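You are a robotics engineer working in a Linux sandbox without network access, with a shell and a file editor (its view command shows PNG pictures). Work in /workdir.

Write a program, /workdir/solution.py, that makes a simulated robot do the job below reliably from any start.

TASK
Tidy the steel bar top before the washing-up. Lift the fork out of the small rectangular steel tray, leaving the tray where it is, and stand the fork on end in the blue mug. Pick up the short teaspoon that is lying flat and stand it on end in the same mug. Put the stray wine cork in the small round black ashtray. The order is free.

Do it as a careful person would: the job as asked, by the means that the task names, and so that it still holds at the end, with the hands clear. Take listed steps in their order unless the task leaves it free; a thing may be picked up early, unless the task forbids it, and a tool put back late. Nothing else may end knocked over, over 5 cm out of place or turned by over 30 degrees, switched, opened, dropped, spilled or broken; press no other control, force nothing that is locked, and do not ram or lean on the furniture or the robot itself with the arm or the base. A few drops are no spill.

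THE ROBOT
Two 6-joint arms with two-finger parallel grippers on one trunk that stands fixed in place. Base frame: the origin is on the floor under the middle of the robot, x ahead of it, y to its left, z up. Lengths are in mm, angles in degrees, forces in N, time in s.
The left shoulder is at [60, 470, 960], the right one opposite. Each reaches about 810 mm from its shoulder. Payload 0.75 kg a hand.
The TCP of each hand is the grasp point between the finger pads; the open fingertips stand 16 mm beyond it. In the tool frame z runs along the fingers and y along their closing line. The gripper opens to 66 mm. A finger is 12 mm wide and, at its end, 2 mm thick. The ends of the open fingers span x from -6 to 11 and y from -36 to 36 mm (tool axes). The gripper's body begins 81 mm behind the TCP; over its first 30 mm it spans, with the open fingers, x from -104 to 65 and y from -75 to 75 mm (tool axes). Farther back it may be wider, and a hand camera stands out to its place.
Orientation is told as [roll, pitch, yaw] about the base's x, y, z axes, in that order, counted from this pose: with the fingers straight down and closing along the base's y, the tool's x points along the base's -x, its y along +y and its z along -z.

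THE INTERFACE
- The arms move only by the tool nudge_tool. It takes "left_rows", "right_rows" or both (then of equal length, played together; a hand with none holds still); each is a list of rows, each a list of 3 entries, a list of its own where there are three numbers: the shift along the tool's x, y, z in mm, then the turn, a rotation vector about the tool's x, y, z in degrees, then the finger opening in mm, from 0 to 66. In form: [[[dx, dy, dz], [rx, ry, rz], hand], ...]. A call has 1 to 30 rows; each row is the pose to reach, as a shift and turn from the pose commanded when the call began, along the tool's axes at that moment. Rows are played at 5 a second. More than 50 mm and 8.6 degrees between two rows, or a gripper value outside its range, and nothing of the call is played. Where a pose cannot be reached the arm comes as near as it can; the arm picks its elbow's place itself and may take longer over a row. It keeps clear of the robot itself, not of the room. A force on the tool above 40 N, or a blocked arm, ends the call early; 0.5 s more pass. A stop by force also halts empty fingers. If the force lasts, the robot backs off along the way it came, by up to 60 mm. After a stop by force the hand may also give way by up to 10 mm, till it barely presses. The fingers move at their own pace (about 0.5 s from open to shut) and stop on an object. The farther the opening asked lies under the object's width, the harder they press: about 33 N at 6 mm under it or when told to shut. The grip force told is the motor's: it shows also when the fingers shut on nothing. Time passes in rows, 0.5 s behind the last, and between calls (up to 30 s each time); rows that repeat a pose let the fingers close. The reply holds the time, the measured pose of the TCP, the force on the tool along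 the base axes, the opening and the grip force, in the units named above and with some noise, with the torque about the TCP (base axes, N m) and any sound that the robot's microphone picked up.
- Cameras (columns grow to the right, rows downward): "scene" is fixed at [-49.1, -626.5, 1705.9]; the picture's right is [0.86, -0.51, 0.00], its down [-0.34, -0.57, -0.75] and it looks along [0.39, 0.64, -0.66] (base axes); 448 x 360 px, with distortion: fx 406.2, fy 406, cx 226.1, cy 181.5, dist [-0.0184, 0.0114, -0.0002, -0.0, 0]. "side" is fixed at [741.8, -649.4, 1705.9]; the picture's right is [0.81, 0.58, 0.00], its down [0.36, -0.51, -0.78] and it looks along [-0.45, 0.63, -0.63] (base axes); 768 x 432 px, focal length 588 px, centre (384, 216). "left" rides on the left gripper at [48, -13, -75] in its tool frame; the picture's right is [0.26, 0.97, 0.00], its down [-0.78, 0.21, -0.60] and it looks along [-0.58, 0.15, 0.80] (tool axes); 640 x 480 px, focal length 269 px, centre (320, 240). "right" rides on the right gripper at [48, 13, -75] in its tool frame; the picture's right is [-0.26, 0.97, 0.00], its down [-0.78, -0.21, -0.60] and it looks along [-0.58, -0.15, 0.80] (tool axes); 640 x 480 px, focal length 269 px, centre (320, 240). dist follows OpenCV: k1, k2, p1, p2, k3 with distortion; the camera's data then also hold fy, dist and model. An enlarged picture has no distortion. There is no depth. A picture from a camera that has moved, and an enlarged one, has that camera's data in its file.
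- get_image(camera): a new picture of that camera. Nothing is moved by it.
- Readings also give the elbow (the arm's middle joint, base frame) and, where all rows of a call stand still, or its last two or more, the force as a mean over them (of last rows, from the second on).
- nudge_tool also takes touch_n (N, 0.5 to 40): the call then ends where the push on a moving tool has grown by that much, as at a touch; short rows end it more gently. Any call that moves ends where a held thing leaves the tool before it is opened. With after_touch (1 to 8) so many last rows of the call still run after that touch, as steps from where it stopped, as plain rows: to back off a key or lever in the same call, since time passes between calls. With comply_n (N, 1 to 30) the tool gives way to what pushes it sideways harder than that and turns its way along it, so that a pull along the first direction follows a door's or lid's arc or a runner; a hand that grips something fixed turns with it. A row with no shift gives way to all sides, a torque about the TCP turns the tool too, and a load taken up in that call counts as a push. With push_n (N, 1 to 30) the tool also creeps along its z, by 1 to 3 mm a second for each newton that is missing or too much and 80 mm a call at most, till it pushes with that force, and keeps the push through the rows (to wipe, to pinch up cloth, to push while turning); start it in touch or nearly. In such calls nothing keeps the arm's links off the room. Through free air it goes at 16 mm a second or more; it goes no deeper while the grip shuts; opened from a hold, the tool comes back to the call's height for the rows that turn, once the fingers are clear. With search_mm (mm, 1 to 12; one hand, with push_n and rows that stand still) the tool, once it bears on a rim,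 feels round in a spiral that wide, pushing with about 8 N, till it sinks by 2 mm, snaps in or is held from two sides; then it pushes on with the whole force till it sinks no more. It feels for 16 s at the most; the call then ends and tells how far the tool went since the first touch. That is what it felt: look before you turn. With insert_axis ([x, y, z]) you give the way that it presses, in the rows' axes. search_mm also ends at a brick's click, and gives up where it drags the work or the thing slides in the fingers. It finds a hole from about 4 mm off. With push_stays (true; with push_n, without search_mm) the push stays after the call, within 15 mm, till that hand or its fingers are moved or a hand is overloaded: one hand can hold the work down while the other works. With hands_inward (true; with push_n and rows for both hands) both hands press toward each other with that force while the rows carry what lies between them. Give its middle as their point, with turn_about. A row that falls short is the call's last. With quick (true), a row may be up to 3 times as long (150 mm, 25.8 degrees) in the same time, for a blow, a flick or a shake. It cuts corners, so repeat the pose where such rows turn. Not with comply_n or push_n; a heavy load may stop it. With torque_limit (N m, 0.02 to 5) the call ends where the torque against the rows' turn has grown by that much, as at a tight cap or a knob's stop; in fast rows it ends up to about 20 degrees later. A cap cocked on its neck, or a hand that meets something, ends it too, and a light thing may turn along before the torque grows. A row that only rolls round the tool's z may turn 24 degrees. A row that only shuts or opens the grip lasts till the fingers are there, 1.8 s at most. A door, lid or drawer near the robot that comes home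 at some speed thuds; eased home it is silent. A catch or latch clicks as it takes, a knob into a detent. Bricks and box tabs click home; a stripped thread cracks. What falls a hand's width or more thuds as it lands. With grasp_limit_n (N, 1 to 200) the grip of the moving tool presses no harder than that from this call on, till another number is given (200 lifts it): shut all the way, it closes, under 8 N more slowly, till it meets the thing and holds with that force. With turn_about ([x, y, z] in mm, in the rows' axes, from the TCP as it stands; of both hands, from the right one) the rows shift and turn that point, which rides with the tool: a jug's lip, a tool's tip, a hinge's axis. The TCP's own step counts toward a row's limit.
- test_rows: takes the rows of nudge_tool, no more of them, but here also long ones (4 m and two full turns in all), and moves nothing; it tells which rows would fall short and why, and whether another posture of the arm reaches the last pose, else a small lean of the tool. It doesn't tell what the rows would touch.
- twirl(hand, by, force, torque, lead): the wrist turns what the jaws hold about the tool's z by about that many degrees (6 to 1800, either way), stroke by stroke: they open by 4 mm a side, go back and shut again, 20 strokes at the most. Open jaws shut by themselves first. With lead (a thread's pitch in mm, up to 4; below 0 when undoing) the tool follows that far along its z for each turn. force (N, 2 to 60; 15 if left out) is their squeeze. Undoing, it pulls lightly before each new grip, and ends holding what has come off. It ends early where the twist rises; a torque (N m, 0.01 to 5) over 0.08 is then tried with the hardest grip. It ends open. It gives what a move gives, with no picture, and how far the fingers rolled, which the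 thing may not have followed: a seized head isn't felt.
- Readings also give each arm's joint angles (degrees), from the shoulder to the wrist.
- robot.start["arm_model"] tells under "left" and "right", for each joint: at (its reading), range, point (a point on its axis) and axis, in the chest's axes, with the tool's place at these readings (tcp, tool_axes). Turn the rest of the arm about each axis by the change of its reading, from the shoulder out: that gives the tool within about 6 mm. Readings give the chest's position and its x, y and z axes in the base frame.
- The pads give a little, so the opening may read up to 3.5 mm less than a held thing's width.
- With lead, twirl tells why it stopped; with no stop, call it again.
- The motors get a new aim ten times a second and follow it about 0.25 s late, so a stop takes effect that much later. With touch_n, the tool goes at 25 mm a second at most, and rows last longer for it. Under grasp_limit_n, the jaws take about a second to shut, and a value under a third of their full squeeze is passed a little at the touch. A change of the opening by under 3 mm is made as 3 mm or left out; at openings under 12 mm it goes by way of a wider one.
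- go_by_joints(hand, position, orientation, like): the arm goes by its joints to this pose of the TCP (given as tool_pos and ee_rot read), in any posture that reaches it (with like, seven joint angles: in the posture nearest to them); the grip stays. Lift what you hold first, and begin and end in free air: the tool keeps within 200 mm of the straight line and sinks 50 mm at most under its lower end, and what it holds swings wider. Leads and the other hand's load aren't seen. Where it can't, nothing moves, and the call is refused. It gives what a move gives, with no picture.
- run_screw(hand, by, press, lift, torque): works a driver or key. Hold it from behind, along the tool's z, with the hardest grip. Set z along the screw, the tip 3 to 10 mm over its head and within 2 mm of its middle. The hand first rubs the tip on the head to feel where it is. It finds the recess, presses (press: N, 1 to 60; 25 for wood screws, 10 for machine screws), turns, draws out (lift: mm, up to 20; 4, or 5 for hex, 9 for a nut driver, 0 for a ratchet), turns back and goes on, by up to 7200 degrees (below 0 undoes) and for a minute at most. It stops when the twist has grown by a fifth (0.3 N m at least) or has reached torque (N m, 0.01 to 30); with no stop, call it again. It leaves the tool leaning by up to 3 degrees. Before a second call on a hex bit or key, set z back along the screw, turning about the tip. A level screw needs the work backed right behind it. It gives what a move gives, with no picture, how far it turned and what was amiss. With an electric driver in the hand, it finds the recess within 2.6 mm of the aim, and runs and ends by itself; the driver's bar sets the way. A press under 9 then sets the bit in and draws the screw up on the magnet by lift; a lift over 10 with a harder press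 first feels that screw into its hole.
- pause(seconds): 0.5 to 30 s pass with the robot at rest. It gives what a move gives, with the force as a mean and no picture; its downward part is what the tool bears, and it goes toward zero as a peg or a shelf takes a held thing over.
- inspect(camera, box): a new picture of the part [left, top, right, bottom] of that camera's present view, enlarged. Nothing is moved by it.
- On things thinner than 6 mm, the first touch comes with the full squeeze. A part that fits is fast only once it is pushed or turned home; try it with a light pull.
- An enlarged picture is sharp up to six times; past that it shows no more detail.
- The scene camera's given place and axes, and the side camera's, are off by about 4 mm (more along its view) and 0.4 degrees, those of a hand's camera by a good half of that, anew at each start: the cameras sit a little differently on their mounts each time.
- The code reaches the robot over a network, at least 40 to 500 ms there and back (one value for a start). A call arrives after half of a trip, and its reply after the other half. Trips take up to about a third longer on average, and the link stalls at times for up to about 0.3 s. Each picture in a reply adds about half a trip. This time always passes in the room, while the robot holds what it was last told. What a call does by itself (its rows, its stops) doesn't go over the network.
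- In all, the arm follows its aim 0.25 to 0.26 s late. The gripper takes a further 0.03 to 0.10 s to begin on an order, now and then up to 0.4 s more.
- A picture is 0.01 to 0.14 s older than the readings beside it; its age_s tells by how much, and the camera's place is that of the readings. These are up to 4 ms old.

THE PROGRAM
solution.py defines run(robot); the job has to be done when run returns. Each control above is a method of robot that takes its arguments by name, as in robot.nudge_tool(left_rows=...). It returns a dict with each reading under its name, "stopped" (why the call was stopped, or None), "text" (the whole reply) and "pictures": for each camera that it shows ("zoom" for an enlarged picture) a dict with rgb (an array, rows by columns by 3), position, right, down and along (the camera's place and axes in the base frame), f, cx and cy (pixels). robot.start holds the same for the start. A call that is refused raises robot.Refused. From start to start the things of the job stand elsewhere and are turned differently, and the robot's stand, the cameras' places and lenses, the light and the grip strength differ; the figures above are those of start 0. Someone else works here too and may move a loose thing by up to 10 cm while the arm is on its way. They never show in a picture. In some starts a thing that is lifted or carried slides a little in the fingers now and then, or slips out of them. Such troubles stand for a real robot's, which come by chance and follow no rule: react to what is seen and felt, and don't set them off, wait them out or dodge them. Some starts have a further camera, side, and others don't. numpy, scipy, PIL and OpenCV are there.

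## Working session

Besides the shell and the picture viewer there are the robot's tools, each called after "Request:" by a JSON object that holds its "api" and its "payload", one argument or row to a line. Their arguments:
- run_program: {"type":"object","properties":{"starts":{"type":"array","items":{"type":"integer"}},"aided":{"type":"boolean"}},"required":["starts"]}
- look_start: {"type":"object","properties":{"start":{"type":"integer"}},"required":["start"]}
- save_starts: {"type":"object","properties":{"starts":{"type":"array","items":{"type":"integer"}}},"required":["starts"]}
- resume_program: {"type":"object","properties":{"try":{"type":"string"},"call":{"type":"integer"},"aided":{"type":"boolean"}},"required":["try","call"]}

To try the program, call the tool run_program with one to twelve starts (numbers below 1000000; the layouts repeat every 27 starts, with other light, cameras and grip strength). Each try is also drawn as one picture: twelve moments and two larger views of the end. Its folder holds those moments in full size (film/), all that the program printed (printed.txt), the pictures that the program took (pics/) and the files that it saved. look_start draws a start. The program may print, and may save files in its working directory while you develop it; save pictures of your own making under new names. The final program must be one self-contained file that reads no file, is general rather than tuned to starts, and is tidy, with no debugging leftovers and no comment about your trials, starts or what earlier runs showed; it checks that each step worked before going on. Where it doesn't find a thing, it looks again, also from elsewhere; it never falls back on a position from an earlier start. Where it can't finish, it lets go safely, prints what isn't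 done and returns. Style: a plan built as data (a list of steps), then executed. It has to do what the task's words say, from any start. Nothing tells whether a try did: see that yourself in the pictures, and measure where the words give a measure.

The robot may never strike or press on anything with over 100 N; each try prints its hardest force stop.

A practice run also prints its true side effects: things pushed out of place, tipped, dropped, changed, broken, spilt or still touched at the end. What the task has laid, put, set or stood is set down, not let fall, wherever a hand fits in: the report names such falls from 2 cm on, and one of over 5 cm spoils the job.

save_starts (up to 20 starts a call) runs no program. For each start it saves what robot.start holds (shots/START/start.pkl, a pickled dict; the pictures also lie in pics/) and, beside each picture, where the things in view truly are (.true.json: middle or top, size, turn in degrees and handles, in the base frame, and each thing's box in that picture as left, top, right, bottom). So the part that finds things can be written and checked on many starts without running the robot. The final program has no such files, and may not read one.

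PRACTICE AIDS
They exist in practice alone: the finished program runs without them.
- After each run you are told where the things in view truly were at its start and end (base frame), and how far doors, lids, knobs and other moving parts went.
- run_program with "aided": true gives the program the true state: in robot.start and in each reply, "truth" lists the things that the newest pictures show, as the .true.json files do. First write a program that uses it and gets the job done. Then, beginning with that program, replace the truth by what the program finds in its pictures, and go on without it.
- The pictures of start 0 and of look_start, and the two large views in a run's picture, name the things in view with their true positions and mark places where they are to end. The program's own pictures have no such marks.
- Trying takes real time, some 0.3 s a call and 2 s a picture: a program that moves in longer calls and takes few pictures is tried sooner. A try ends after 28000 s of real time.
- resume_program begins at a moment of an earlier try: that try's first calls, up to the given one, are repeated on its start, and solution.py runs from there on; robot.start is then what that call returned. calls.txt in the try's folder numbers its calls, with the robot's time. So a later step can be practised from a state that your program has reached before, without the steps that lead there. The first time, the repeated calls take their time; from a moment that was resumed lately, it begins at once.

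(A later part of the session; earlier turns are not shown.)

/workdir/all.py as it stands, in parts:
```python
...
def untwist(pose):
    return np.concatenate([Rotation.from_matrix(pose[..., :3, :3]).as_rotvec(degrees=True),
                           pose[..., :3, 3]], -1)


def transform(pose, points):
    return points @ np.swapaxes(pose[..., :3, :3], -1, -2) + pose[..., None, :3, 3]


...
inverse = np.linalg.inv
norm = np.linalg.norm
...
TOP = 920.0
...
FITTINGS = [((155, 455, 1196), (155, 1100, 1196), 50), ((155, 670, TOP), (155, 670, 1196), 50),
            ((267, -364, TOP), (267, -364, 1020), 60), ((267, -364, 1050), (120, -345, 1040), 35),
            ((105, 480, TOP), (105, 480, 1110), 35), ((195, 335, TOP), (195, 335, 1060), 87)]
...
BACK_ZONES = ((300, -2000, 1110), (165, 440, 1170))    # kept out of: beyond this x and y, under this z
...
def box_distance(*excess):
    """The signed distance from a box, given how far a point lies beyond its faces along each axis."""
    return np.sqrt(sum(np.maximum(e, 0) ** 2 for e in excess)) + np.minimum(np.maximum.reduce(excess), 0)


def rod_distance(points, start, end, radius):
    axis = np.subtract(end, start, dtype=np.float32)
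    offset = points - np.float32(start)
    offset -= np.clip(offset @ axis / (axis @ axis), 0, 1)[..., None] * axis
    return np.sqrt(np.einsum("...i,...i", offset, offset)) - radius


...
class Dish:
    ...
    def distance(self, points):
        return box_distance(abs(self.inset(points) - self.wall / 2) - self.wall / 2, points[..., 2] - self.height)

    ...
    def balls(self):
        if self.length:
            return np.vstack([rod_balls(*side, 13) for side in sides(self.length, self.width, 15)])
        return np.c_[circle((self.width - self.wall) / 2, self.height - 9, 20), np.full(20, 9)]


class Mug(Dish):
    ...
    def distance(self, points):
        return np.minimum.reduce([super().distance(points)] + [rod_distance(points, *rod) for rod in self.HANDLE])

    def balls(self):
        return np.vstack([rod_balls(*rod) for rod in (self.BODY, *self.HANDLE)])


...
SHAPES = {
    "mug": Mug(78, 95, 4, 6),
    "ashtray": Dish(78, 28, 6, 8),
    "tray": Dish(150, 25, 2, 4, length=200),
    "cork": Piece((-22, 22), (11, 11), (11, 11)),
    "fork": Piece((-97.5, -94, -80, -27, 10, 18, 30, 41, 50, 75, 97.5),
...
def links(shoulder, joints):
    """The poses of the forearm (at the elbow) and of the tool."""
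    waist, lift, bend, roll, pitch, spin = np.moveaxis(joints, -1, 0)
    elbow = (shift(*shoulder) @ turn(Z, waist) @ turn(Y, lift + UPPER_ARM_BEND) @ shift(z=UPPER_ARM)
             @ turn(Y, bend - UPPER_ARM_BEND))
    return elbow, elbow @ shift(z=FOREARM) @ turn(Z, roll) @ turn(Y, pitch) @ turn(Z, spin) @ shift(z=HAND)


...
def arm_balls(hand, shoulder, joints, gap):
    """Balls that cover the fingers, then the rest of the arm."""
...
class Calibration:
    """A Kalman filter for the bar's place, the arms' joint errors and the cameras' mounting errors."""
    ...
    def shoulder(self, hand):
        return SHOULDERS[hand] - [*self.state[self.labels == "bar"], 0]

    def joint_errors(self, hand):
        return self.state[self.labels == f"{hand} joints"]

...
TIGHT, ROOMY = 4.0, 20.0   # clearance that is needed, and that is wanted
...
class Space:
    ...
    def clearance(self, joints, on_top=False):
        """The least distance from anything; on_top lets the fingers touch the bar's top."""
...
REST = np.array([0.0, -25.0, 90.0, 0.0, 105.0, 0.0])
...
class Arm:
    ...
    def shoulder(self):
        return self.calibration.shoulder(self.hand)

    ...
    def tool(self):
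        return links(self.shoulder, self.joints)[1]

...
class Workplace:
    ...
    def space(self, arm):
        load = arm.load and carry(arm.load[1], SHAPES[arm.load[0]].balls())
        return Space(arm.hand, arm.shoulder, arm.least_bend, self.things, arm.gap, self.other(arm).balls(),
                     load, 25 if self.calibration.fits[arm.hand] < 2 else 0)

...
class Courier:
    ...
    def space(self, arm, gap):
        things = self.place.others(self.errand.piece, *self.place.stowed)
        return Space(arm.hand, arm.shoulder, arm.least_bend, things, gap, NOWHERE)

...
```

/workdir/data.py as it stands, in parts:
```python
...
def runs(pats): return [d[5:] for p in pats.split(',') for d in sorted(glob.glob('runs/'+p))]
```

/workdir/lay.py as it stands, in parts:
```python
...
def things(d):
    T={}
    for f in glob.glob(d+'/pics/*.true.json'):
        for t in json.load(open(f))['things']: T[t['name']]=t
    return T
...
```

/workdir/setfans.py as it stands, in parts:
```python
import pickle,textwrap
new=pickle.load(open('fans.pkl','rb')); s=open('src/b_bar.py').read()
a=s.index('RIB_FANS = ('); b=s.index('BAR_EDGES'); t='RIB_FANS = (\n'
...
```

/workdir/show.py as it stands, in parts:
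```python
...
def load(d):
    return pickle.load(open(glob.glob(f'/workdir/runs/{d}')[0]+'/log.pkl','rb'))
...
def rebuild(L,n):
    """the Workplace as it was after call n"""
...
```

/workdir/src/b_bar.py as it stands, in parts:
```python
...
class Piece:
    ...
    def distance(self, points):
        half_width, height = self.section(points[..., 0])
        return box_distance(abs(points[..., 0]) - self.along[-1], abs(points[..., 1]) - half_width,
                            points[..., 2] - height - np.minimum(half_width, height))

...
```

Request:
{"api": "run_program", "payload": {
  "starts": [18,19,20,21,22,23,24,25,26],
  "aided": true
}}

```text
start 18: the program ran to its end; ended at 244 s after 154 calls; force stops 0; side effects: none; picture: runs/011_start18/film.png
truly, at the start (base frame, mm): fork middle [470.0, -280.0, 935.0], turned 178.0 degrees; mug middle [672.0, -147.0, 968.0], turned -55.0 degrees; teaspoon middle [384.0, -106.0, 928.0], turned 170.0 degrees; wine cork middle [427.0, 66.0, 931.0], turned -93.0 degrees; ashtray middle [391.0, 215.0, 934.0], turned -76.0 degrees; white beer tap middle [520.0, 485.0, 1275.0], turned to -0.0 degrees (shut 0.0, open 50.0); amber beer tap middle [520.0, 640.0, 1275.0], turned to 0.0 degrees (shut 0.0, open 50.0); dark beer tap middle [520.0, 285.0, 1275.0], turned to 0.0 degrees (shut 0.0, open 50.0); sausage tray middle [470.0, -280.0, 932.0], turned 145.0 degrees; cherry beer tap middle [520.0, 175.0, 1275.0], turned to -0.0 degrees (shut 0.0, open 50.0); blonde beer tap middle [520.0, 790.0, 1275.0], turned to -0.0 degrees (shut 0.0, open 50.0); sleeve of plastic cups middle [575.0, 200.0, 1020.0], turned 0.0 degrees; spray bottle trigger middle [675.0, 263.0, 1113.0], turned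 to -0.0 degrees (shut 0.0, open 20.0)
truly, at the end (base frame, mm): fork middle [683.0, -137.0, 1011.0], turned 180.0 degrees; mug middle [672.0, -147.0, 968.0], turned -55.0 degrees; teaspoon middle [686.0, -132.0, 991.0], turned 179.0 degrees; wine cork middle [387.0, 219.0, 939.0], turned -177.0 degrees; ashtray middle [391.0, 217.0, 934.0], turned -76.0 degrees; white beer tap middle [520.0, 485.0, 1275.0], turned to -0.0 degrees (shut 0.0, open 50.0); amber beer tap middle [520.0, 640.0, 1275.0], turned to 0.0 degrees (shut 0.0, open 50.0); dark beer tap middle [520.0, 285.0, 1275.0], turned to 0.0 degrees (shut 0.0, open 50.0); sausage tray middle [471.0, -279.0, 932.0], turned 145.0 degrees; cherry beer tap middle [520.0, 175.0, 1275.0], turned to -0.0 degrees (shut 0.0, open 50.0); blonde beer tap middle [520.0, 790.0, 1275.0], turned to -0.0 degrees (shut 0.0, open 50.0); sleeve of plastic cups middle [575.0, 200.0, 1020.0], turned 0.0 degrees; sink spout middle [652.0, -652.0, 1035.0], turned to -26.0 degrees (shut -42.0, open 42.0); spray bottle trigger middle [675.0, 263.0, 1113.0], turned to -0.0 degrees (shut 0.0, open 20.0)
truly, parts that move: white beer tap turns from 0 (shut) to 50 (open) degrees: -0 at the start, -0 to -0 on the way, -0 at the end; amber beer tap turns from 0 (shut) to 50 (open) degrees: 0 at the start, 0 to 0 on the way, 0 at the end; dark beer tap turns from 0 (shut) to 50 (open) degrees: 0 at the start, 0 to 0 on the way, 0 at the end; cherry beer tap turns from 0 (shut) to 50 (open) degrees: -0 at the start, -0 to -0 on the way, -0 at the end; blonde beer tap turns from 0 (shut) to 50 (open) degrees: -0 at the start, -0 to -0 on the way, -0 at the end; spray bottle trigger turns from 0 (shut) to 20 (open) degrees: -0 at the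 start, -0 to -0 on the way, -0 at the end; sink spout turns from -42 (shut) to 42 (open) degrees: -26 at the start, -26 to -26 on the way, -26 at the end; hot tap turns from 0 (shut) to 180 (open) degrees: 0 at the start, 0 to 0 on the way, 0 at the end
cork inside 0.26
fork inside 0.08
teaspoon inside 0.21
fork inside 0.13
fork inside 0.17
fork inside 0.15
[152 confirm fork] the right arm refused a move: row 1 steps farther than a row can; nothing moved
cpu 41 calls 153

start 19: the program ran to its end; ended at 217 s after 121 calls; force stops 0; side effects: none; picture: runs/011_start19/film.png
truly, at the start (base frame, mm): fork middle [470.0, -130.0, 935.0], turned 178.0 degrees; mug middle [587.0, 40.0, 968.0], turned 0.0 degrees; teaspoon middle [436.0, 44.0, 927.0], turned 12.0 degrees; wine cork middle [438.0, 170.0, 931.0], turned 21.0 degrees; ashtray middle [442.0, 262.0, 934.0], turned 147.0 degrees; cherry beer tap middle [520.0, 325.0, 1275.0], turned to -0.0 degrees (shut 0.0, open 50.0); sink spout middle [652.0, -502.0, 1035.0], turned to -26.0 degrees (shut -42.0, open 42.0); dark beer tap middle [520.0, 435.0, 1275.0], turned to 0.0 degrees (shut 0.0, open 50.0); sleeve of plastic cups middle [575.0, 350.0, 1020.0], turned 0.0 degrees; sausage tray middle [470.0, -130.0, 932.0], turned 145.0 degrees
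truly, at the end (base frame, mm): fork middle [470.0, -130.0, 935.0], turned 178.0 degrees; mug middle [587.0, 40.0, 968.0], turned 0.0 degrees; teaspoon middle [586.0, 22.0, 991.0], turned 141.0 degrees; wine cork middle [442.0, 264.0, 939.0], turned 31.0 degrees; ashtray middle [441.0, 263.0, 934.0], turned 147.0 degrees; sink spout middle [652.0, -502.0, 1035.0], turned to -26.0 degrees (shut -42.0, open 42.0)
truly, parts that move: cherry beer tap turns from 0 (shut) to 50 (open) degrees: -0 at the start, -0 to -0 on the way, -0 at the end; sink spout turns from -42 (shut) to 42 (open) degrees: -26 at the start, -26 to -26 on the way, -26 at the end; dark beer tap turns from 0 (shut) to 50 (open) degrees: 0 at the start, 0 to 0 on the way, 0 at the end; white beer tap turns from 0 (shut) to 50 (open) degrees: -0 at the start, -0 to -0 on the way, -0 at the end; spray bottle trigger turns from 0 (shut) to 20 (open) degrees: -0 at the start, -0 to -0 on the way, -0 at the end; amber beer tap turns from 0 (shut) to 50 (open) degrees: 0 at the start, 0 to 0 on the way, 0 at the end; hot tap turns from 0 (shut) to 180 (open) degrees: 0 at the start, 0 to 0 on the way, 0 at the end
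cork inside 0.26
fork inside 0.09
teaspoon inside 0.24
fork inside 0.14
[112 approach fork] the left arm refused a move: row 1 steps farther than a row can; nothing moved
[113 approach fork] the left arm has no free way
[114 approach fork] the left arm has no free way
[115 approach fork] the left arm has no free way
[116 approach fork] the left arm has no free way
[117 approach fork] the left arm has no free way
[118 approach fork] the left arm has no free way
[119 approach fork] the left arm has no free way
Not done: put the fork in the mug
[120 recover fork] the left arm has no free way
[120 recover fork] the left arm has no free way
[120 recover fork] the left arm has no free way
[120 recover fork] the left arm has no free way
[120 recover fork] the left arm has no free way
[120 recover fork] the left arm has no free way
[120 recover fork] the left arm has no free way
[120 recover fork] the left arm has no free way
Not done: draw the hands clear
cpu 80 calls 120

start 20: the program ran to its end; ended at 254 s after 151 calls; force stops 0; side effects: none; picture: runs/011_start20/film.png
truly, at the start (base frame, mm): fork middle [420.0, -230.0, 935.0], turned 178.0 degrees; mug middle [641.0, -71.0, 968.0], turned -126.0 degrees; teaspoon middle [341.0, -43.0, 927.0], turned 150.0 degrees; wine cork middle [319.0, 59.0, 931.0], turned -76.0 degrees; ashtray middle [348.0, 277.0, 934.0], turned -149.0 degrees; white beer tap middle [470.0, 535.0, 1275.0], turned to -0.0 degrees (shut 0.0, open 50.0); dark beer tap middle [470.0, 335.0, 1275.0], turned to 0.0 degrees (shut 0.0, open 50.0); cherry beer tap middle [470.0, 225.0, 1275.0], turned to -0.0 degrees (shut 0.0, open 50.0); sleeve of plastic cups middle [525.0, 250.0, 1020.0], turned 0.0 degrees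; sink spout middle [602.0, -602.0, 1035.0], turned to -26.0 degrees (shut -42.0, open 42.0); sausage tray middle [420.0, -230.0, 932.0], turned 145.0 degrees; spray bottle trigger middle [625.0, 313.0, 1113.0], turned to -0.0 degrees (shut 0.0, open 20.0); spray bottle middle [635.0, 285.0, 1039.0], turned -70.0 degrees; hot tap middle [679.0, -581.0, 967.0], turned to 0.0 degrees (shut 0.0, open 180.0)
truly, at the end (base frame, mm): fork middle [647.0, -62.0, 1024.0], turned 19.0 degrees; mug middle [641.0, -71.0, 968.0], turned -126.0 degrees; teaspoon middle [675.0, -47.0, 992.0], turned -145.0 degrees; wine cork middle [354.0, 277.0, 939.0], turned -59.0 degrees; ashtray middle [347.0, 277.0, 934.0], turned -148.0 degrees; white beer tap middle [470.0, 535.0, 1275.0], turned to -0.0 degrees (shut 0.0, open 50.0); dark beer tap middle [470.0, 335.0, 1275.0], turned to 0.0 degrees (shut 0.0, open 50.0); cherry beer tap middle [470.0, 225.0, 1275.0], turned to -0.0 degrees (shut 0.0, open 50.0); table bin middle [615.0, 105.0, 1005.0], turned 0.0 degrees; sausage tray middle [420.0, -230.0, 932.0], turned 145.0 degrees; sleeve of plastic cups middle [525.0, 250.0, 1020.0], turned 0.0 degrees; long spoon middle [754.0, -33.0, 994.0], turned 0.0 degrees; long spoon middle [766.0, -7.0, 994.0], turned 0.0 degrees; spray bottle trigger middle [625.0, 313.0, 1113.0], turned to -0.0 degrees (shut 0.0, open 20.0); long spoon middle [780.0, -43.0, 994.0], turned 0.0 degrees; highball glass middle [773.0, -25.0, 978.0], turned -155.0 degrees
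truly, parts that move: white beer tap turns from 0 (shut) to 50 (open) degrees: -0 at the start, -0 to -0 on the way, -0 at the end; dark beer tap turns from 0 (shut) to 50 (open) degrees: 0 at the start, 0 to 0 on the way, 0 at the end; cherry beer tap turns from 0 (shut) to 50 (open) degrees: -0 at the start, -0 to -0 on the way, -0 at the end; sink spout turns from -42 (shut) to 42 (open) degrees: -26 at the start, -26 to -26 on the way, -26 at the end; spray bottle trigger turns from 0 (shut) to 20 (open) degrees: -0 at the start, -0 to -0 on the way, -0 at the end; hot tap turns from 0 (shut) to 180 (open) degrees: 0 at the start, 0 to 0 on the way, 0 at the end
cork inside 0.25
fork inside 0.1
teaspoon inside 0.21
fork inside 0.15
fork inside 0.16
fork inside 0.12
[151 confirm fork] the right arm has no free way
[151 confirm fork] the right arm has no free way
[151 confirm fork] the right arm has no free way
[151 confirm fork] the right arm has no free way
[151 confirm fork] the right arm has no free way
[151 confirm fork] the right arm has no free way
[151 confirm fork] the right arm has no free way
[151 confirm fork] the right arm has no free way
Not done: draw the hands clear
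cpu 65 calls 151

start 21: the program ran to its end; ended at 278 s after 176 calls; force stops 0; side effects: none; picture: runs/011_start21/film.png
truly, at the start (base frame, mm): fork middle [420.0, -180.0, 935.0], turned 178.0 degrees; mug middle [537.0, -10.0, 968.0], turned 0.0 degrees; teaspoon middle [345.0, 16.0, 927.0], turned -2.0 degrees; wine cork middle [453.0, 226.0, 931.0], turned -124.0 degrees; ashtray middle [336.0, 298.0, 934.0], turned -31.0 degrees; cherry beer tap middle [470.0, 275.0, 1275.0], turned to -0.0 degrees (shut 0.0, open 50.0); dark beer tap middle [470.0, 385.0, 1275.0], turned to 0.0 degrees (shut 0.0, open 50.0); sleeve of plastic cups middle [525.0, 300.0, 1020.0], turned 0.0 degrees; sink spout middle [602.0, -552.0, 1035.0], turned to -26.0 degrees (shut -42.0, open 42.0); table bin middle [615.0, 155.0, 1005.0], turned 0.0 degrees; sausage tray middle [420.0, -180.0, 932.0], turned 145.0 degrees; spray bottle middle [635.0, 335.0, 1039.0], turned -70.0 degrees; hot tap middle [679.0, -531.0, 967.0], turned to 0.0 degrees (shut 0.0, open 180.0); white beer tap middle [470.0, 585.0, 1275.0], turned to -0.0 degrees (shut 0.0, open 50.0)
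truly, at the end (base frame, mm): fork middle [546.0, -5.0, 1008.0], turned -176.0 degrees; mug middle [537.0, -10.0, 968.0], turned 0.0 degrees; teaspoon middle [537.0, -27.0, 992.0], turned 172.0 degrees; wine cork middle [335.0, 300.0, 939.0], turned -78.0 degrees; ashtray middle [336.0, 298.0, 934.0], turned -31.0 degrees; dark beer tap middle [470.0, 385.0, 1275.0], turned to 0.0 degrees (shut 0.0, open 50.0); white beer tap middle [470.0, 585.0, 1275.0], turned to -0.0 degrees (shut 0.0, open 50.0); cherry beer tap middle [470.0, 275.0, 1275.0], turned to -0.0 degrees (shut 0.0, open 50.0); sleeve of plastic cups middle [525.0, 300.0, 1020.0], turned 0.0 degrees; amber beer tap middle [470.0, 740.0, 1275.0], turned to 0.0 degrees (shut 0.0, open 50.0); sink spout middle [602.0, -552.0, 1035.0], turned to -26.0 degrees (shut -42.0, open 42.0); spray bottle middle [635.0, 335.0, 1039.0], turned -70.0 degrees; sausage tray middle [420.0, -180.0, 932.0], turned 145.0 degrees; hot tap middle [679.0, -531.0, 967.0], turned to 0.0 degrees (shut 0.0, open 180.0)
truly, parts that move: cherry beer tap turns from 0 (shut) to 50 (open) degrees: -0 at the start, -0 to -0 on the way, -0 at the end; dark beer tap turns from 0 (shut) to 50 (open) degrees: 0 at the start, 0 to 0 on the way, 0 at the end; sink spout turns from -42 (shut) to 42 (open) degrees: -26 at the start, -26 to -26 on the way, -26 at the end; hot tap turns from 0 (shut) to 180 (open) degrees: 0 at the start, 0 to 0 on the way, 0 at the end; white beer tap turns from 0 (shut) to 50 (open) degrees: -0 at the start, -0 to -0 on the way, -0 at the end; amber beer tap turns from 0 (shut) to 50 (open) degrees: 0 at the start, 0 to 0 on the way, 0 at the end; spray bottle trigger turns from 0 (shut) to 20 (open)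 degrees: -0 at the start, -0 to -0 on the way, -0 at the end
cork inside 0.28
fork inside 0.11
[87 take teaspoon] the fingers do not hold the teaspoon
teaspoon inside 0.22
fork inside 0.14
fork inside 0.27
fork inside 0.25
cpu 48 calls 176

start 22: the program ran to its end; ended at 231 s after 145 calls; force stops 0; side effects: none; picture: runs/011_start22/film.png
truly, at the start (base frame, mm): fork middle [420.0, -230.0, 935.0], turned 178.0 degrees; mug middle [628.0, -69.0, 968.0], turned -27.0 degrees; teaspoon middle [406.0, -74.0, 927.0], turned -177.0 degrees; wine cork middle [392.0, -24.0, 931.0], turned 4.0 degrees; ashtray middle [418.0, 186.0, 934.0], turned 8.0 degrees; white beer tap middle [470.0, 535.0, 1275.0], turned to -0.0 degrees (shut 0.0, open 50.0); dark beer tap middle [470.0, 335.0, 1275.0], turned to 0.0 degrees (shut 0.0, open 50.0); sausage tray middle [420.0, -230.0, 932.0], turned 145.0 degrees; cherry beer tap middle [470.0, 225.0, 1275.0], turned to -0.0 degrees (shut 0.0, open 50.0); sleeve of plastic cups middle [525.0, 250.0, 1020.0], turned 0.0 degrees; spray bottle trigger middle [625.0, 313.0, 1113.0], turned to -0.0 degrees (shut 0.0, open 20.0); spray bottle middle [635.0, 285.0, 1039.0], turned -70.0 degrees
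truly, at the end (base frame, mm): fork middle [420.0, -230.0, 935.0], turned 178.0 degrees; mug middle [628.0, -69.0, 968.0], turned -27.0 degrees; teaspoon middle [634.0, -60.0, 990.0], turned -169.0 degrees; wine cork middle [416.0, 189.0, 939.0], turned 75.0 degrees; ashtray middle [418.0, 186.0, 934.0], turned 9.0 degrees; white beer tap middle [470.0, 535.0, 1275.0], turned to -0.0 degrees (shut 0.0, open 50.0); dark beer tap middle [470.0, 335.0, 1275.0], turned to 0.0 degrees (shut 0.0, open 50.0); cherry beer tap middle [470.0, 225.0, 1275.0], turned to -0.0 degrees (shut 0.0, open 50.0); sink spout middle [602.0, -602.0, 1035.0], turned to -26.0 degrees (shut -42.0, open 42.0); sleeve of plastic cups middle [525.0, 250.0, 1020.0], turned 0.0 degrees; sausage tray middle [420.0, -230.0, 932.0], turned 145.0 degrees; spray bottle middle [635.0, 285.0, 1039.0], turned -70.0 degrees; hot tap middle [679.0, -581.0, 967.0], turned to 0.0 degrees (shut 0.0, open 180.0)
truly, parts that move: white beer tap turns from 0 (shut) to 50 (open) degrees: -0 at the start, -0 to -0 on the way, -0 at the end; dark beer tap turns from 0 (shut) to 50 (open) degrees: 0 at the start, 0 to 0 on the way, 0 at the end; cherry beer tap turns from 0 (shut) to 50 (open) degrees: -0 at the start, -0 to -0 on the way, -0 at the end; spray bottle trigger turns from 0 (shut) to 20 (open) degrees: -0 at the start, -0 to -0 on the way, -0 at the end; sink spout turns from -42 (shut) to 42 (open) degrees: -26 at the start, -26 to -26 on the way, -26 at the end; hot tap turns from 0 (shut) to 180 (open) degrees: 0 at the start, 0 to 0 on the way, 0 at the end
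cork inside 0.29
fork inside 0.1
teaspoon inside 0.17
fork inside 0.1
[115 approach fork] the right arm has no free way
[119 approach fork] the right arm has no free way
[123 approach fork] the right arm has no free way
[127 approach fork] the right arm has no free way
[131 approach fork] the right arm has no free way
[135 approach fork] the right arm has no free way
[139 approach fork] the right arm has no free way
[143 approach fork] the right arm has no free way
Not done: put the fork in the mug
cpu 70 calls 145

start 23: the program ran to its end; ended at 412 s after 191 calls; force stops 0; side effects: none; picture: runs/011_start23/film.png
truly, at the start (base frame, mm): fork middle [470.0, -180.0, 935.0], turned 178.0 degrees; mug middle [587.0, -10.0, 968.0], turned 0.0 degrees; teaspoon middle [421.0, -2.0, 927.0], turned 160.0 degrees; wine cork middle [486.0, 259.0, 931.0], turned 94.0 degrees; ashtray middle [388.0, 139.0, 934.0], turned 64.0 degrees; dark beer tap middle [520.0, 385.0, 1275.0], turned to 0.0 degrees (shut 0.0, open 50.0); cherry beer tap middle [520.0, 275.0, 1275.0], turned to -0.0 degrees (shut 0.0, open 50.0); sleeve of plastic cups middle [575.0, 300.0, 1020.0], turned 0.0 degrees; sink spout middle [652.0, -552.0, 1035.0], turned to -26.0 degrees (shut -42.0, open 42.0); spray bottle trigger middle [675.0, 363.0, 1113.0], turned to -0.0 degrees (shut 0.0, open 20.0); sausage tray middle [470.0, -180.0, 932.0], turned 145.0 degrees; spray bottle middle [685.0, 335.0, 1039.0], turned -70.0 degrees
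truly, at the end (base frame, mm): fork middle [595.0, -1.0, 1008.0], turned -165.0 degrees; mug middle [587.0, -10.0, 968.0], turned 0.0 degrees; teaspoon middle [596.0, -10.0, 992.0], turned -179.0 degrees; wine cork middle [378.0, 139.0, 939.0], turned 62.0 degrees; ashtray middle [387.0, 139.0, 934.0], turned 63.0 degrees; table bin middle [665.0, 155.0, 1005.0], turned 0.0 degrees; sausage tray middle [470.0, -180.0, 932.0], turned 145.0 degrees; dark beer tap middle [520.0, 385.0, 1275.0], turned to 0.0 degrees (shut 0.0, open 50.0); long spoon middle [804.0, 17.0, 994.0], turned 0.0 degrees; long spoon middle [816.0, 43.0, 994.0], turned 0.0 degrees; long spoon middle [830.0, 7.0, 994.0], turned 0.0 degrees; cherry beer tap middle [520.0, 275.0, 1275.0], turned to -0.0 degrees (shut 0.0, open 50.0); highball glass middle [823.0, 25.0, 978.0], turned -155.0 degrees; long spoon middle [842.0, 33.0, 994.0], turned 0.0 degrees; sleeve of plastic cups middle [575.0, 300.0, 1020.0], turned 0.0 degrees; sealed straw box middle [830.0, 175.0, 972.0], turned -90.0 degrees
truly, parts that move: dark beer tap turns from 0 (shut) to 50 (open) degrees: 0 at the start, 0 to 0 on the way, 0 at the end; cherry beer tap turns from 0 (shut) to 50 (open) degrees: -0 at the start, -0 to -0 on the way, -0 at the end; sink spout turns from -42 (shut) to 42 (open) degrees: -26 at the start, -26 to -26 on the way, -26 at the end; spray bottle trigger turns from 0 (shut) to 20 (open) degrees: -0 at the start, -0 to -0 on the way, -0 at the end; hot tap turns from 0 (shut) to 180 (open) degrees: 0 at the start, 0 to 0 on the way, 0 at the end; cold tap turns from 0 (shut) to 180 (open) degrees: -0 at the start, -0 to -0 on the way, -0 at the end; bucket handle turns from 0 (shut) to 240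 (open) degrees: -0 at the start, -0 to -0 on the way, -0 at the end
cork inside 0.22
fork inside 0.15
teaspoon inside 0.24
fork inside 0.14
[183 confirm fork] the right arm has no free way
[184 confirm fork] the right arm has no free way
[185 confirm fork] the right arm has no free way
[186 confirm fork] the right arm has no free way
[187 confirm fork] the right arm has no free way
[188 confirm fork] the right arm has no free way
[189 confirm fork] the right arm has no free way
[190 confirm fork] the right arm has no free way
Not done: put the fork in the mug
[191 recover fork] the right arm has no free way
[191 recover fork] the right arm has no free way
[191 recover fork] the right arm has no free way
[191 recover fork] the right arm has no free way
[191 recover fork] the right arm has no free way
[191 recover fork] the right arm has no free way
[191 recover fork] the right arm has no free way
[191 recover fork] the right arm has no free way
Not done: draw the hands clear
cpu 92 calls 191

start 24: the program ran to its end; ended at 292 s after 187 calls; force stops 0; side effects: none; picture: runs/011_start24/film.png
truly, at the start (base frame, mm): fork middle [470.0, -130.0, 935.0], turned 178.0 degrees; mug middle [587.0, 40.0, 968.0], turned 0.0 degrees; teaspoon middle [445.0, 26.0, 927.0], turned 176.0 degrees; wine cork middle [436.0, 82.0, 931.0], turned -100.0 degrees; ashtray middle [362.0, 364.0, 934.0], turned 131.0 degrees; cherry beer tap middle [520.0, 325.0, 1275.0], turned to -0.0 degrees (shut 0.0, open 50.0); dark beer tap middle [520.0, 435.0, 1275.0], turned to 0.0 degrees (shut 0.0, open 50.0); sleeve of plastic cups middle [575.0, 350.0, 1020.0], turned 0.0 degrees; sink spout middle [652.0, -502.0, 1035.0], turned to -26.0 degrees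 (shut -42.0, open 42.0); table bin middle [665.0, 205.0, 1005.0], turned 0.0 degrees; spray bottle trigger middle [675.0, 413.0, 1113.0], turned to -0.0 degrees (shut 0.0, open 20.0); sausage tray middle [470.0, -130.0, 932.0], turned 145.0 degrees
truly, at the end (base frame, mm): fork middle [589.0, 57.0, 1007.0], turned -138.0 degrees; mug middle [587.0, 40.0, 968.0], turned 0.0 degrees; teaspoon middle [594.0, 27.0, 993.0], turned 136.0 degrees; wine cork middle [359.0, 362.0, 939.0], turned 179.0 degrees; ashtray middle [362.0, 364.0, 934.0], turned 131.0 degrees; dark beer tap middle [520.0, 435.0, 1275.0], turned to 0.0 degrees (shut 0.0, open 50.0); cherry beer tap middle [520.0, 325.0, 1275.0], turned to -0.0 degrees (shut 0.0, open 50.0); white beer tap middle [520.0, 635.0, 1275.0], turned to -0.0 degrees (shut 0.0, open 50.0); sausage tray middle [470.0, -129.0, 932.0], turned 145.0 degrees; sleeve of plastic cups middle [575.0, 350.0, 1020.0], turned 0.0 degrees; table bin middle [665.0, 205.0, 1005.0], turned 0.0 degrees; spray bottle trigger middle [675.0, 413.0, 1113.0], turned to -0.0 degrees (shut 0.0, open 20.0); amber beer tap middle [520.0, 790.0, 1275.0], turned to 0.0 degrees (shut 0.0, open 50.0); spray bottle middle [685.0, 385.0, 1039.0], turned -70.0 degrees
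truly, parts that move: cherry beer tap turns from 0 (shut) to 50 (open) degrees: -0 at the start, -0 to -0 on the way, -0 at the end; dark beer tap turns from 0 (shut) to 50 (open) degrees: 0 at the start, 0 to 0 on the way, 0 at the end; sink spout turns from -42 (shut) to 42 (open) degrees: -26 at the start, -26 to -26 on the way, -26 at the end; spray bottle trigger turns from 0 (shut) to 20 (open) degrees: -0 at the start, -0 to -0 on the way, -0 at the end; white beer tap turns from 0 (shut) to 50 (open) degrees: -0 at the start, -0 to -0 on the way, -0 at the end; amber beer tap turns from 0 (shut) to 50 (open) degrees: 0 at the start, 0 to 0 on the way, 0 at the end; hot tap turns from 0 (shut) to 180 (open) degrees: 0 at the start, 0 to 0 on the way, 0 at the end
cork inside 0.18
fork inside 0.12
teaspoon inside 0.16
fork inside 0.13
fork inside 0.24
fork inside 0.17
[187 confirm fork] the right arm has no free way
[187 confirm fork] the right arm has no free way
[187 confirm fork] the right arm has no free way
[187 confirm fork] the right arm has no free way
[187 confirm fork] the right arm has no free way
[187 confirm fork] the right arm has no free way
[187 confirm fork] the right arm has no free way
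[187 confirm fork] the right arm has no free way
Not done: draw the hands clear
cpu 73 calls 187

start 25: the program ran to its end; ended at 271 s after 155 calls; force stops 0; side effects: none; picture: runs/011_start25/film.png
truly, at the start (base frame, mm): fork middle [470.0, -230.0, 935.0], turned 178.0 degrees; mug middle [587.0, -60.0, 968.0], turned 0.0 degrees; teaspoon middle [381.0, -29.0, 928.0], turned -171.0 degrees; wine cork middle [478.0, 215.0, 931.0], turned -108.0 degrees; ashtray middle [379.0, 216.0, 934.0], turned -58.0 degrees; white beer tap middle [520.0, 535.0, 1275.0], turned to -0.0 degrees (shut 0.0, open 50.0); dark beer tap middle [520.0, 335.0, 1275.0], turned to 0.0 degrees (shut 0.0, open 50.0); amber beer tap middle [520.0, 690.0, 1275.0], turned to 0.0 degrees (shut 0.0, open 50.0); cherry beer tap middle [520.0, 225.0, 1275.0], turned to -0.0 degrees (shut 0.0, open 50.0); sleeve of plastic cups middle [575.0, 250.0, 1020.0], turned 0.0 degrees; sausage tray middle [470.0, -230.0, 932.0], turned 145.0 degrees; sink spout middle [652.0, -602.0, 1035.0], turned to -26.0 degrees (shut -42.0, open 42.0); spray bottle trigger middle [675.0, 313.0, 1113.0], turned to -0.0 degrees (shut 0.0, open 20.0); blonde beer tap middle [520.0, 840.0, 1275.0], turned to -0.0 degrees (shut 0.0, open 50.0)
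truly, at the end (base frame, mm): fork middle [591.0, -60.0, 1010.0], turned -176.0 degrees; mug middle [587.0, -60.0, 968.0], turned 0.0 degrees; teaspoon middle [594.0, -58.0, 991.0], turned 177.0 degrees; wine cork middle [377.0, 218.0, 939.0], turned -60.0 degrees; ashtray middle [376.0, 214.0, 934.0], turned -58.0 degrees; white beer tap middle [520.0, 535.0, 1275.0], turned to -0.0 degrees (shut 0.0, open 50.0); dark beer tap middle [520.0, 335.0, 1275.0], turned to 0.0 degrees (shut 0.0, open 50.0); amber beer tap middle [520.0, 690.0, 1275.0], turned to 0.0 degrees (shut 0.0, open 50.0); cherry beer tap middle [520.0, 225.0, 1275.0], turned to -0.0 degrees (shut 0.0, open 50.0); sausage tray middle [470.0, -230.0, 932.0], turned 145.0 degrees; sleeve of plastic cups middle [575.0, 250.0, 1020.0], turned 0.0 degrees; sink spout middle [652.0, -602.0, 1035.0], turned to -26.0 degrees (shut -42.0, open 42.0); blonde beer tap middle [520.0, 840.0, 1275.0], turned to -0.0 degrees (shut 0.0, open 50.0)
truly, parts that move: white beer tap turns from 0 (shut) to 50 (open) degrees: -0 at the start, -0 to -0 on the way, -0 at the end; dark beer tap turns from 0 (shut) to 50 (open) degrees: 0 at the start, 0 to 0 on the way, 0 at the end; amber beer tap turns from 0 (shut) to 50 (open) degrees: 0 at the start, 0 to 0 on the way, 0 at the end; cherry beer tap turns from 0 (shut) to 50 (open) degrees: -0 at the start, -0 to -0 on the way, -0 at the end; sink spout turns from -42 (shut) to 42 (open) degrees: -26 at the start, -26 to -26 on the way, -26 at the end; spray bottle trigger turns from 0 (shut) to 20 (open) degrees: -0 at the start, -0 to -0 on the way, -0 at the end; blonde beer tap turns from 0 (shut) to 50 (open) degrees: -0 at the start, -0 to -0 on the way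, -0 at the end; hot tap turns from 0 (shut) to 180 (open) degrees: 0 at the start, 0 to 0 on the way, 0 at the end
cork inside 0.18
fork inside 0.1
teaspoon inside 0.18
fork inside 0.14
fork inside 0.18
fork inside 0.15
cpu 42 calls 155

start 26: the program ran to its end; ended at 286 s after 162 calls; force stops 0; side effects: fork is still touched; picture: runs/011_start26/film.png
truly, at the start (base frame, mm): fork middle [420.0, -130.0, 935.0], turned 178.0 degrees; mug middle [551.0, 58.0, 968.0], turned -178.0 degrees; teaspoon middle [370.0, 30.0, 927.0], turned -180.0 degrees; wine cork middle [452.0, 135.0, 931.0], turned -3.0 degrees; ashtray middle [334.0, 277.0, 934.0], turned -154.0 degrees; cherry beer tap middle [470.0, 325.0, 1275.0], turned to -0.0 degrees (shut 0.0, open 50.0); dark beer tap middle [470.0, 435.0, 1275.0], turned to 0.0 degrees (shut 0.0, open 50.0); sleeve of plastic cups middle [525.0, 350.0, 1020.0], turned 0.0 degrees; sink spout middle [602.0, -502.0, 1035.0], turned to -26.0 degrees (shut -42.0, open 42.0); table bin middle [615.0, 205.0, 1005.0], turned 0.0 degrees; hot tap middle [679.0, -481.0, 967.0], turned to 0.0 degrees (shut 0.0, open 180.0); sausage tray middle [420.0, -130.0, 932.0], turned 145.0 degrees; spray bottle middle [635.0, 385.0, 1039.0], turned -70.0 degrees; cold tap middle [679.0, -607.0, 967.0], turned to -0.0 degrees (shut 0.0, open 180.0)
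truly, at the end (base frame, mm): fork middle [260.0, -472.0, 1175.0], turned 180.0 degrees; mug middle [551.0, 58.0, 968.0], turned -178.0 degrees; teaspoon middle [586.0, 51.0, 989.0], turned 166.0 degrees; wine cork middle [336.0, 276.0, 939.0], turned -2.0 degrees; ashtray middle [335.0, 282.0, 934.0], turned -153.0 degrees; dark beer tap middle [470.0, 435.0, 1275.0], turned to 0.0 degrees (shut 0.0, open 50.0); cherry beer tap middle [470.0, 325.0, 1275.0], turned to -0.0 degrees (shut 0.0, open 50.0); white beer tap middle [470.0, 635.0, 1275.0], turned to -0.0 degrees (shut 0.0, open 50.0); sleeve of plastic cups middle [525.0, 350.0, 1020.0], turned 0.0 degrees; sink spout middle [602.0, -502.0, 1035.0], turned to -26.0 degrees (shut -42.0, open 42.0); spray bottle middle [635.0, 385.0, 1039.0], turned -70.0 degrees; hot tap middle [679.0, -481.0, 967.0], turned to 0.0 degrees (shut 0.0, open 180.0); sausage tray middle [420.0, -129.0, 932.0], turned 145.0 degrees
truly, parts that move: cherry beer tap turns from 0 (shut) to 50 (open) degrees: -0 at the start, -0 to -0 on the way, -0 at the end; dark beer tap turns from 0 (shut) to 50 (open) degrees: 0 at the start, 0 to 0 on the way, 0 at the end; sink spout turns from -42 (shut) to 42 (open) degrees: -26 at the start, -26 to -26 on the way, -26 at the end; hot tap turns from 0 (shut) to 180 (open) degrees: 0 at the start, 0 to 0 on the way, 0 at the end; cold tap turns from 0 (shut) to 180 (open) degrees: -0 at the start, -0 to -0 on the way, -0 at the end; white beer tap turns from 0 (shut) to 50 (open) degrees: -0 at the start, -0 to -0 on the way, -0 at the end
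cork inside 0.31
fork inside 0.1
teaspoon inside 0.21
fork inside 0.17
[160 carry fork] the right arm has no free way
[160 carry fork] the right arm has no free way
[160 carry fork] the right arm has no free way
[160 carry fork] the right arm has no free way
[160 carry fork] the right arm has no free way
[160 carry fork] the right arm has no free way
[160 carry fork] the right arm has no free way
[160 carry fork] the right arm has no free way
Not done: put the fork in the mug
[160 recover fork] the fork cannot be put anywhere
[160 recover fork] the fork cannot be put anywhere
[160 recover fork] the fork cannot be put anywhere
[160 recover fork] the fork cannot be put anywhere
[160 recover fork] the fork cannot be put anywhere
[160 recover fork] the fork cannot be put anywhere
[160 recover fork] the fork cannot be put anywhere
[160 recover fork] the fork cannot be put anywhere
Not done: let go of the fork
cpu 89 calls 162
```

```bash
cd /workdir && cat > t29.py <<'EOF'
from data import *
for d,n in (('011_start18',152),('011_start19',112),('011_start20',151),('011_start22',115),('011_start23',183),('011_start24',187),('011_start26',160)):
    L=load(d); W=rebuild(L,n); print(d,n,[ (c['phase'],c['name']) for c in L['calls'][n-2:n]])
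    for x in L['insides']:
        pass
    for h,a in W.arms.items():
        S=W.space(a); print(' ',h,a.joints,'tcp',a.tool[:3,3],'clear',S.clearance(a.joints).round(1),'load',a.load and a.load[0],'gap',a.gap,'rest',S.clearance(REST).round(1))
    print('  ',{k:p[:3,3].round().tolist() for k,p in W.things.items()})
EOF
python t29.py
```

```text
011_start18 152 [('confirm fork', 'inspect'), ('confirm fork', 'nudge_tool')]
  left [  0.5 -25.8  90.4  -0.7 105.3  -0.2] tcp [-178.   753.1 1187.9] clear 111.9 load None gap 65.4 rest 107.4
  right [  4.8  -1.9  70.2 -74.1   0.3 -32. ] tcp [ 105.2 -144.6 1446.1] clear 209.9 load None gap 66.0 rest 204.8
   {'mug': [193.0, 149.0, 920.0], 'ashtray': [-78.0, 498.0, 920.0], 'tray': [1.0, 1.0, 920.0], 'cork': [-84.0, 501.0, 928.0], 'teaspoon': [206.0, 150.0, 991.0], 'fork': [219.0, 154.0, 1015.0]}
011_start19 112 [('confirm teaspoon', 'inspect'), ('approach fork', 'nudge_tool')]
  left [-120.3   26.3   51.4   57.5  120.1   48.6] tcp [-483.5  185.4 1154.4] clear 168.0 load None gap 65.8 rest -36.1
  right [ -0.8 -25.9  90.5   0.1 106.1  -0.6] tcp [-181.4 -337.8 1187.5] clear 250.7 load None gap 66.0 rest 250.3
   {'mug': [101.0, 172.0, 920.0], 'ashtray': [-28.0, 395.0, 920.0], 'tray': [0.0, 3.0, 920.0], 'fork': [-2.0, 2.0, 924.0], 'cork': [-28.0, 395.0, 928.0], 'teaspoon': [111.0, 163.0, 991.0]}
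011_start20 151 [('confirm fork', 'inspect'), ('confirm fork', 'inspect')]
  left [  1.6 -25.4  89.6  -0.7 104.8   1.1] tcp [-123.1  702.6 1191. ] clear 74.1 load None gap 65.9 rest 74.4
  right [ 63.3  20.6  60.4 120.8 -70.1  54.4] tcp [  29.9  168.9 1182.3] clear 96.6 load None gap 65.9 rest -41.3
   {'mug': [232.0, 175.0, 920.0], 'ashtray': [-73.0, 509.0, 920.0], 'tray': [2.0, 2.0, 920.0], 'cork': [-73.0, 520.0, 928.0], 'teaspoon': [242.0, 162.0, 986.0], 'fork': [251.0, 195.0, 1018.0]}
011_start22 115 [('approach fork', 'inspect'), ('approach fork', 'inspect')]
  left [  0.2 -25.7  90.   -0.3 105.4   0.1] tcp [-129.5  702.6 1189.4] clear 78.6 load None gap 66.0 rest 74.6
  right [10.9 11.4 83.  29.6 88.7 85. ] tcp [  22.6  -62.9 1046.3] clear 51.6 load None gap 66.0 rest 55.0
   {'mug': [194.0, 171.0, 920.0], 'ashtray': [-3.0, 419.0, 920.0], 'tray': [1.0, 2.0, 920.0], 'fork': [-1.0, 2.0, 924.0], 'cork': [-5.0, 422.0, 928.0], 'teaspoon': [201.0, 156.0, 988.0]}
011_start23 183 [('release fork', 'nudge_tool'), ('release fork', 'nudge_tool')]
  left [ -0.3 -24.8  89.4   0.3 105.7  -0.4] tcp [-178.5  648.4 1189.3] clear 131.1 load None gap 65.5 rest 130.9
  right [  51.4   29.9   79.1 -119.6   34.4  -55.7] tcp [  76.   162.4 1092.4] clear -30.4 load None gap 22.0 rest 35.2
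   {'mug': [101.0, 172.0, 920.0], 'ashtray': [-82.0, 322.0, 920.0], 'tray': [1.0, 2.0, 920.0], 'cork': [-93.0, 322.0, 928.0], 'teaspoon': [115.0, 162.0, 989.0]}
011_start24 187 [('confirm fork', 'inspect'), ('confirm fork', 'inspect')]
  left [  0.6 -25.6  90.6  -0.5 104.9   0.6] tcp [-180.7  603.1 1186.5] clear 118.7 load None gap 65.7 rest 115.3
  right [ 69.4  27.4  43.  -47.8  74.2 167.3] tcp [ -78.3  143.2 1196.3] clear 43.8 load None gap 66.0 rest 36.1
   {'mug': [101.0, 172.0, 920.0], 'ashtray': [-106.0, 496.0, 920.0], 'tray': [0.0, 1.0, 920.0], 'cork': [-112.0, 493.0, 928.0], 'teaspoon': [118.0, 170.0, 986.0], 'fork': [117.0, 187.0, 1008.0]}
011_start26 160 [('take fork', 'nudge_tool'), ('take fork', 'get_image')]
  left [ -0.3 -25.4  90.5  -0.  105.1  -0.6] tcp [-127.   600.2 1185.9] clear 65.3 load None gap 65.8 rest 63.5
  right [42.9 29.5 59.8 -5.3 85.2 45.2] tcp [ 34.2   1.7 998. ] clear 38.1 load fork gap 8.8 rest 192.1
   {'mug': [149.0, 190.0, 920.0], 'ashtray': [-85.0, 414.0, 920.0], 'tray': [0.0, 2.0, 920.0], 'cork': [-85.0, 408.0, 928.0], 'teaspoon': [156.0, 181.0, 989.0]}
```

```bash
cd /workdir && cat > t30.py <<'EOF'
from data import *
def why(S,j):
    fingers,body=arm_balls(S.hand,S.shoulder,j,S.gap); balls=np.concatenate([body,fingers]); P=np.float32(balls[:,:3]); out={}
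    for i,r in enumerate(FITTINGS): out[f'fit{i}']=rod_distance(P,*r)-balls[:,3]
    for i,(x,y,z) in enumerate(BACK_ZONES): out[f'zone{i}']=box_distance(x-P[:,0],y-P[:,1],P[:,2]-z)-balls[:,3]
    for n,p in S.things.items(): out[n]=SHAPES[n].distance(transform(inverse(p),P))-balls[:,3]
    out['top']=P[:,2]-balls[:,3]-TOP; out['other']=(cdist(P,S.other_arm[:,:3])-S.other_arm[:,3]).min(1)-balls[:,3]-ROOMY
    return [(k,round(float(v.min()),1),int(v.argmin())) for k,v in sorted(out.items(),key=lambda kv:kv[1].min())[:3]]
if __name__=='__main__':
  for d,n,h,j in (('011_start19',112,'left',REST),('011_start20',151,'right',REST),('011_start23',183,'right',None)):
    L=load(d); W=rebuild(L,n); a=W.arms[h]; S=W.space(a); j=a.joints if j is None else j
    print(d,S.clearance(j),why(S,j))
EOF
python t30.py
```

```text
011_start19 -36.054290771484375 [('teaspoon', -36.1, 18), ('fit10', 111.6, 8), ('fit9', 137.7, 8)]
011_start20 -41.31739673254625 [('fork', -41.3, 10), ('teaspoon', -26.3, 21), ('fit3', 242.6, 24)]
011_start23 -30.43542495252688 [('teaspoon', -30.4, 16), ('tray', 29.1, 8), ('top', 53.8, 8)]
```

```bash
cd /workdir && python - <<'EOF'
s=open('src/b_bar.py').read()
s=s.replace("points[..., 2] - height - np.minimum(half_width, height))","abs(points[..., 2] - height) - np.minimum(half_width, height))")
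open('src/b_bar.py','w').write(s)
EOF
cat > t31.py <<'EOF'
from data import *
for d in runs(sys.argv[1]):
    L=load(d)
    for i,c in enumerate(L['calls']):
        if c['steps'] is None or len(c['steps'][1])<2: continue
        h,steps,j0,sl=c['steps']; cal=Calibration(); cal.state=c['state']; r=c['reply']
        q=own(h,r[h+'_joint angles'])+cal.joint_errors(h); e=untwist(inverse(links(cal.shoulder(h),steps[-1])[1])@links(cal.shoulder(h),q)[1])
        if norm(e[3:])>12 or norm(e[:3])>3 or abs(q-steps[-1]).max()>8: print(d[4:],i+1,c['phase'],h,len(steps),'err',norm(e[:3]).round(1),norm(e[3:]).round(),'from',j0.round(),'want',steps[-1].round(),'got',q.round(),r['text'][:0])
EOF
python t31.py '009*,01[01]*'
```

```text
start10 103 carry teaspoon left 18 err 1.5 17.0 from [ -31.    7.   70.   -7.   97. -121.] want [-44.  24.  71.   6.  59. -74.] got [-44.  26.  71.   6.  58. -74.] 
start10 141 take fork right 8 err 1.3 13.0 from [  33.   36.   60.   -5.   77. -144.] want [  34.   33.   53.   -5.   86. -144.] got [  34.   35.   54.   -5.   86. -144.] 
start11 75 take teaspoon right 8 err 1.4 13.0 from [51. 35. 62. -7. 78. 52.] want [52. 33. 55. -6. 87. 52.] got [52. 33. 56. -6. 86. 52.] 
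start11 89 release teaspoon right 6 err 1.1 13.0 from [  46.   42.   67. -110.   46.  117.] want [  49.   37.   76. -111.   50.  121.] got [  49.   38.   76. -111.   50.  121.] 
start11 117 lower fork right 8 err 2.2 23.0 from [  42.   35.   66. -109.   30.  -68.] want [  42.   38.   70. -119.   33.  -56.] got [  43.   37.   69. -120.   33.  -57.] 
start12 138 take teaspoon right 8 err 1.5 13.0 from [ 52.  37.  60. -10.  71.  42.] want [ 53.  33.  57. -10.  78.  42.] got [ 53.  34.  57. -10.  78.  42.] 
start14 90 take teaspoon right 8 err 1.9 13.0 from [ 49.  39.  60. -32.  68.  74.] want [ 52.  35.  59. -31.  74.  73.] got [ 52.  35.  60. -30.  75.  73.] 
start14 118 take teaspoon right 8 err 1.5 13.0 from [ 47.  34.  65.   2.  73. -12.] want [ 47.  31.  59.   2.  82. -12.] got [ 47.  32.  60.   2.  81. -12.] 
start17 75 approach teaspoon left 20 err 1.6 19.0 from [-55.  28.  69.   0.  61.  -1.] want [-46.  26.  61. -17.  73. -87.] got [-46.  24.  61. -17.  73. -87.] 
start17 92 approach teaspoon left 20 err 1.5 20.0 from [-55.  28.  69.   0.  61.  -1.] want [-46.  26.  61. -17.  73. -87.] got [-46.  24.  61. -17.  73. -87.] 
start9 35 take cork left 8 err 1.3 12.0 from [-54.  40.  54.   9.  74. -39.] want [-55.  36.  50.   9.  81. -39.] got [-55.  37.  51.   9.  81. -39.] 
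start18 152 confirm fork right 22 err 24.0 66.0 from [   9.   14.   56. -144.  -70.  -35.] want [  4.  -6.  73. -72.  17. -17.] got [  5.  -2.  70. -74.   0. -32.] 
start19 112 approach fork left 23 err 15.2 51.0 from [-72.  20.  61.  62.  78. 121.] want [-120.   29.   49.   44.  120.   32.] got [-120.   26.   51.   58.  120.   49.] 
start19 113 recover fork left 22 err 132.2 313.0 from [-120.   26.   51.   58.  120.   49.] want [-120.   42.   56. -106.  120.  -46.] got [-120.   26.   51.   57.  120.   49.] 
```

```bash
cd /workdir && cat > t32.py <<'EOF'
from data import *
L=load('011_start18'); c=L['calls'][151]; print(c['reply']['text'][:900]); print(c['steps'][1].round()[10:])
n=0;bad=0
for d in runs('009*,01[01]*'):
    L=load(d)
    for i,c in enumerate(L['calls']):
        if c['steps'] is None: continue
        h,steps,j0,sl=c['steps']
        if (np.sign(steps[:,4])!=np.sign(j0[4])).any():
            q=own(h,c['reply'][h+'_joint angles'])+(lambda cal:(setattr(cal,'state',c['state']),cal.joint_errors(h))[1])(Calibration()); n+=1
            if abs(q-steps[-1]).max()>3: print(d,i+1,abs(q-steps[-1]).max())
print(n)
EOF
python t32.py
```

```text
t: 237.9
left_tool_pos: [283.5, 467.8, 1186.3]
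left_ee_rot: [-3.0, -8.3, 1.6]
left_contact_force: [0.7, 0.7, 0.3]
left_torque: [0.0, 0.04, -0.03]
left_finger_gap: 65.4
left_grasp_force: 0.1
left_joint angles: [-2.2, -25.8, 0.0, 90.6, 3.2, 106.9, 0.4]
left_elbow: [-17.2, 467.1, 1256.1]
right_tool_pos: [569.3, -427.2, 1447.8]
right_ee_rot: [-112.6, 13.1, 90.1]
right_contact_force: [16.6, 3.7, 0.1]
right_torque: [-0.2, -0.18, 0.34]
right_finger_gap: 66.0
right_grasp_force: 0.0
right_joint angles: [4.4, -2.4, 0.0, 70.7, -72.6, -1.0, -31.2]
right_elbow: [107.0, -465.9, 1261.9]
right hand out of reach, approached as far as the arm can: row 18 (row 18: the arm can't take that pose from this posture; short by 17.0 mm and 6.0 degrees)
right joints allow a turn about the tool's z of: [310.0, -220.0]
chest position: [-0.2, -0.1, 960.1]
chest axes: [[1.0, 0.0, 0.0], [0.0, 1.0, 0.0], [0.0, 0.0, 1.0]]
[[   6.    4.   65. -108.  -26.  -26.]
 [   6.    3.   66. -104.  -22.  -25.]
 [   6.    2.   66. -101.  -18.  -24.]
 [   6.    1.   67.  -97.  -13.  -23.]
 [   6.    0.   68.  -94.   -9.  -22.]
 [   5.   -1.   69.  -90.   -4.  -22.]
 [   5.   -2.   70.  -86.   -0.  -21.]
 [   5.   -3.   71.  -83.    4.  -20.]
 [   5.   -4.   71.  -79.    9.  -19.]
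 [   4.   -5.   72.  -76.   13.  -18.]
 [   4.   -6.   73.  -72.   17.  -17.]
 [   4.   -6.   73.  -72.   17.  -17.]]
011_start18 152 17.035861995897108
15
```

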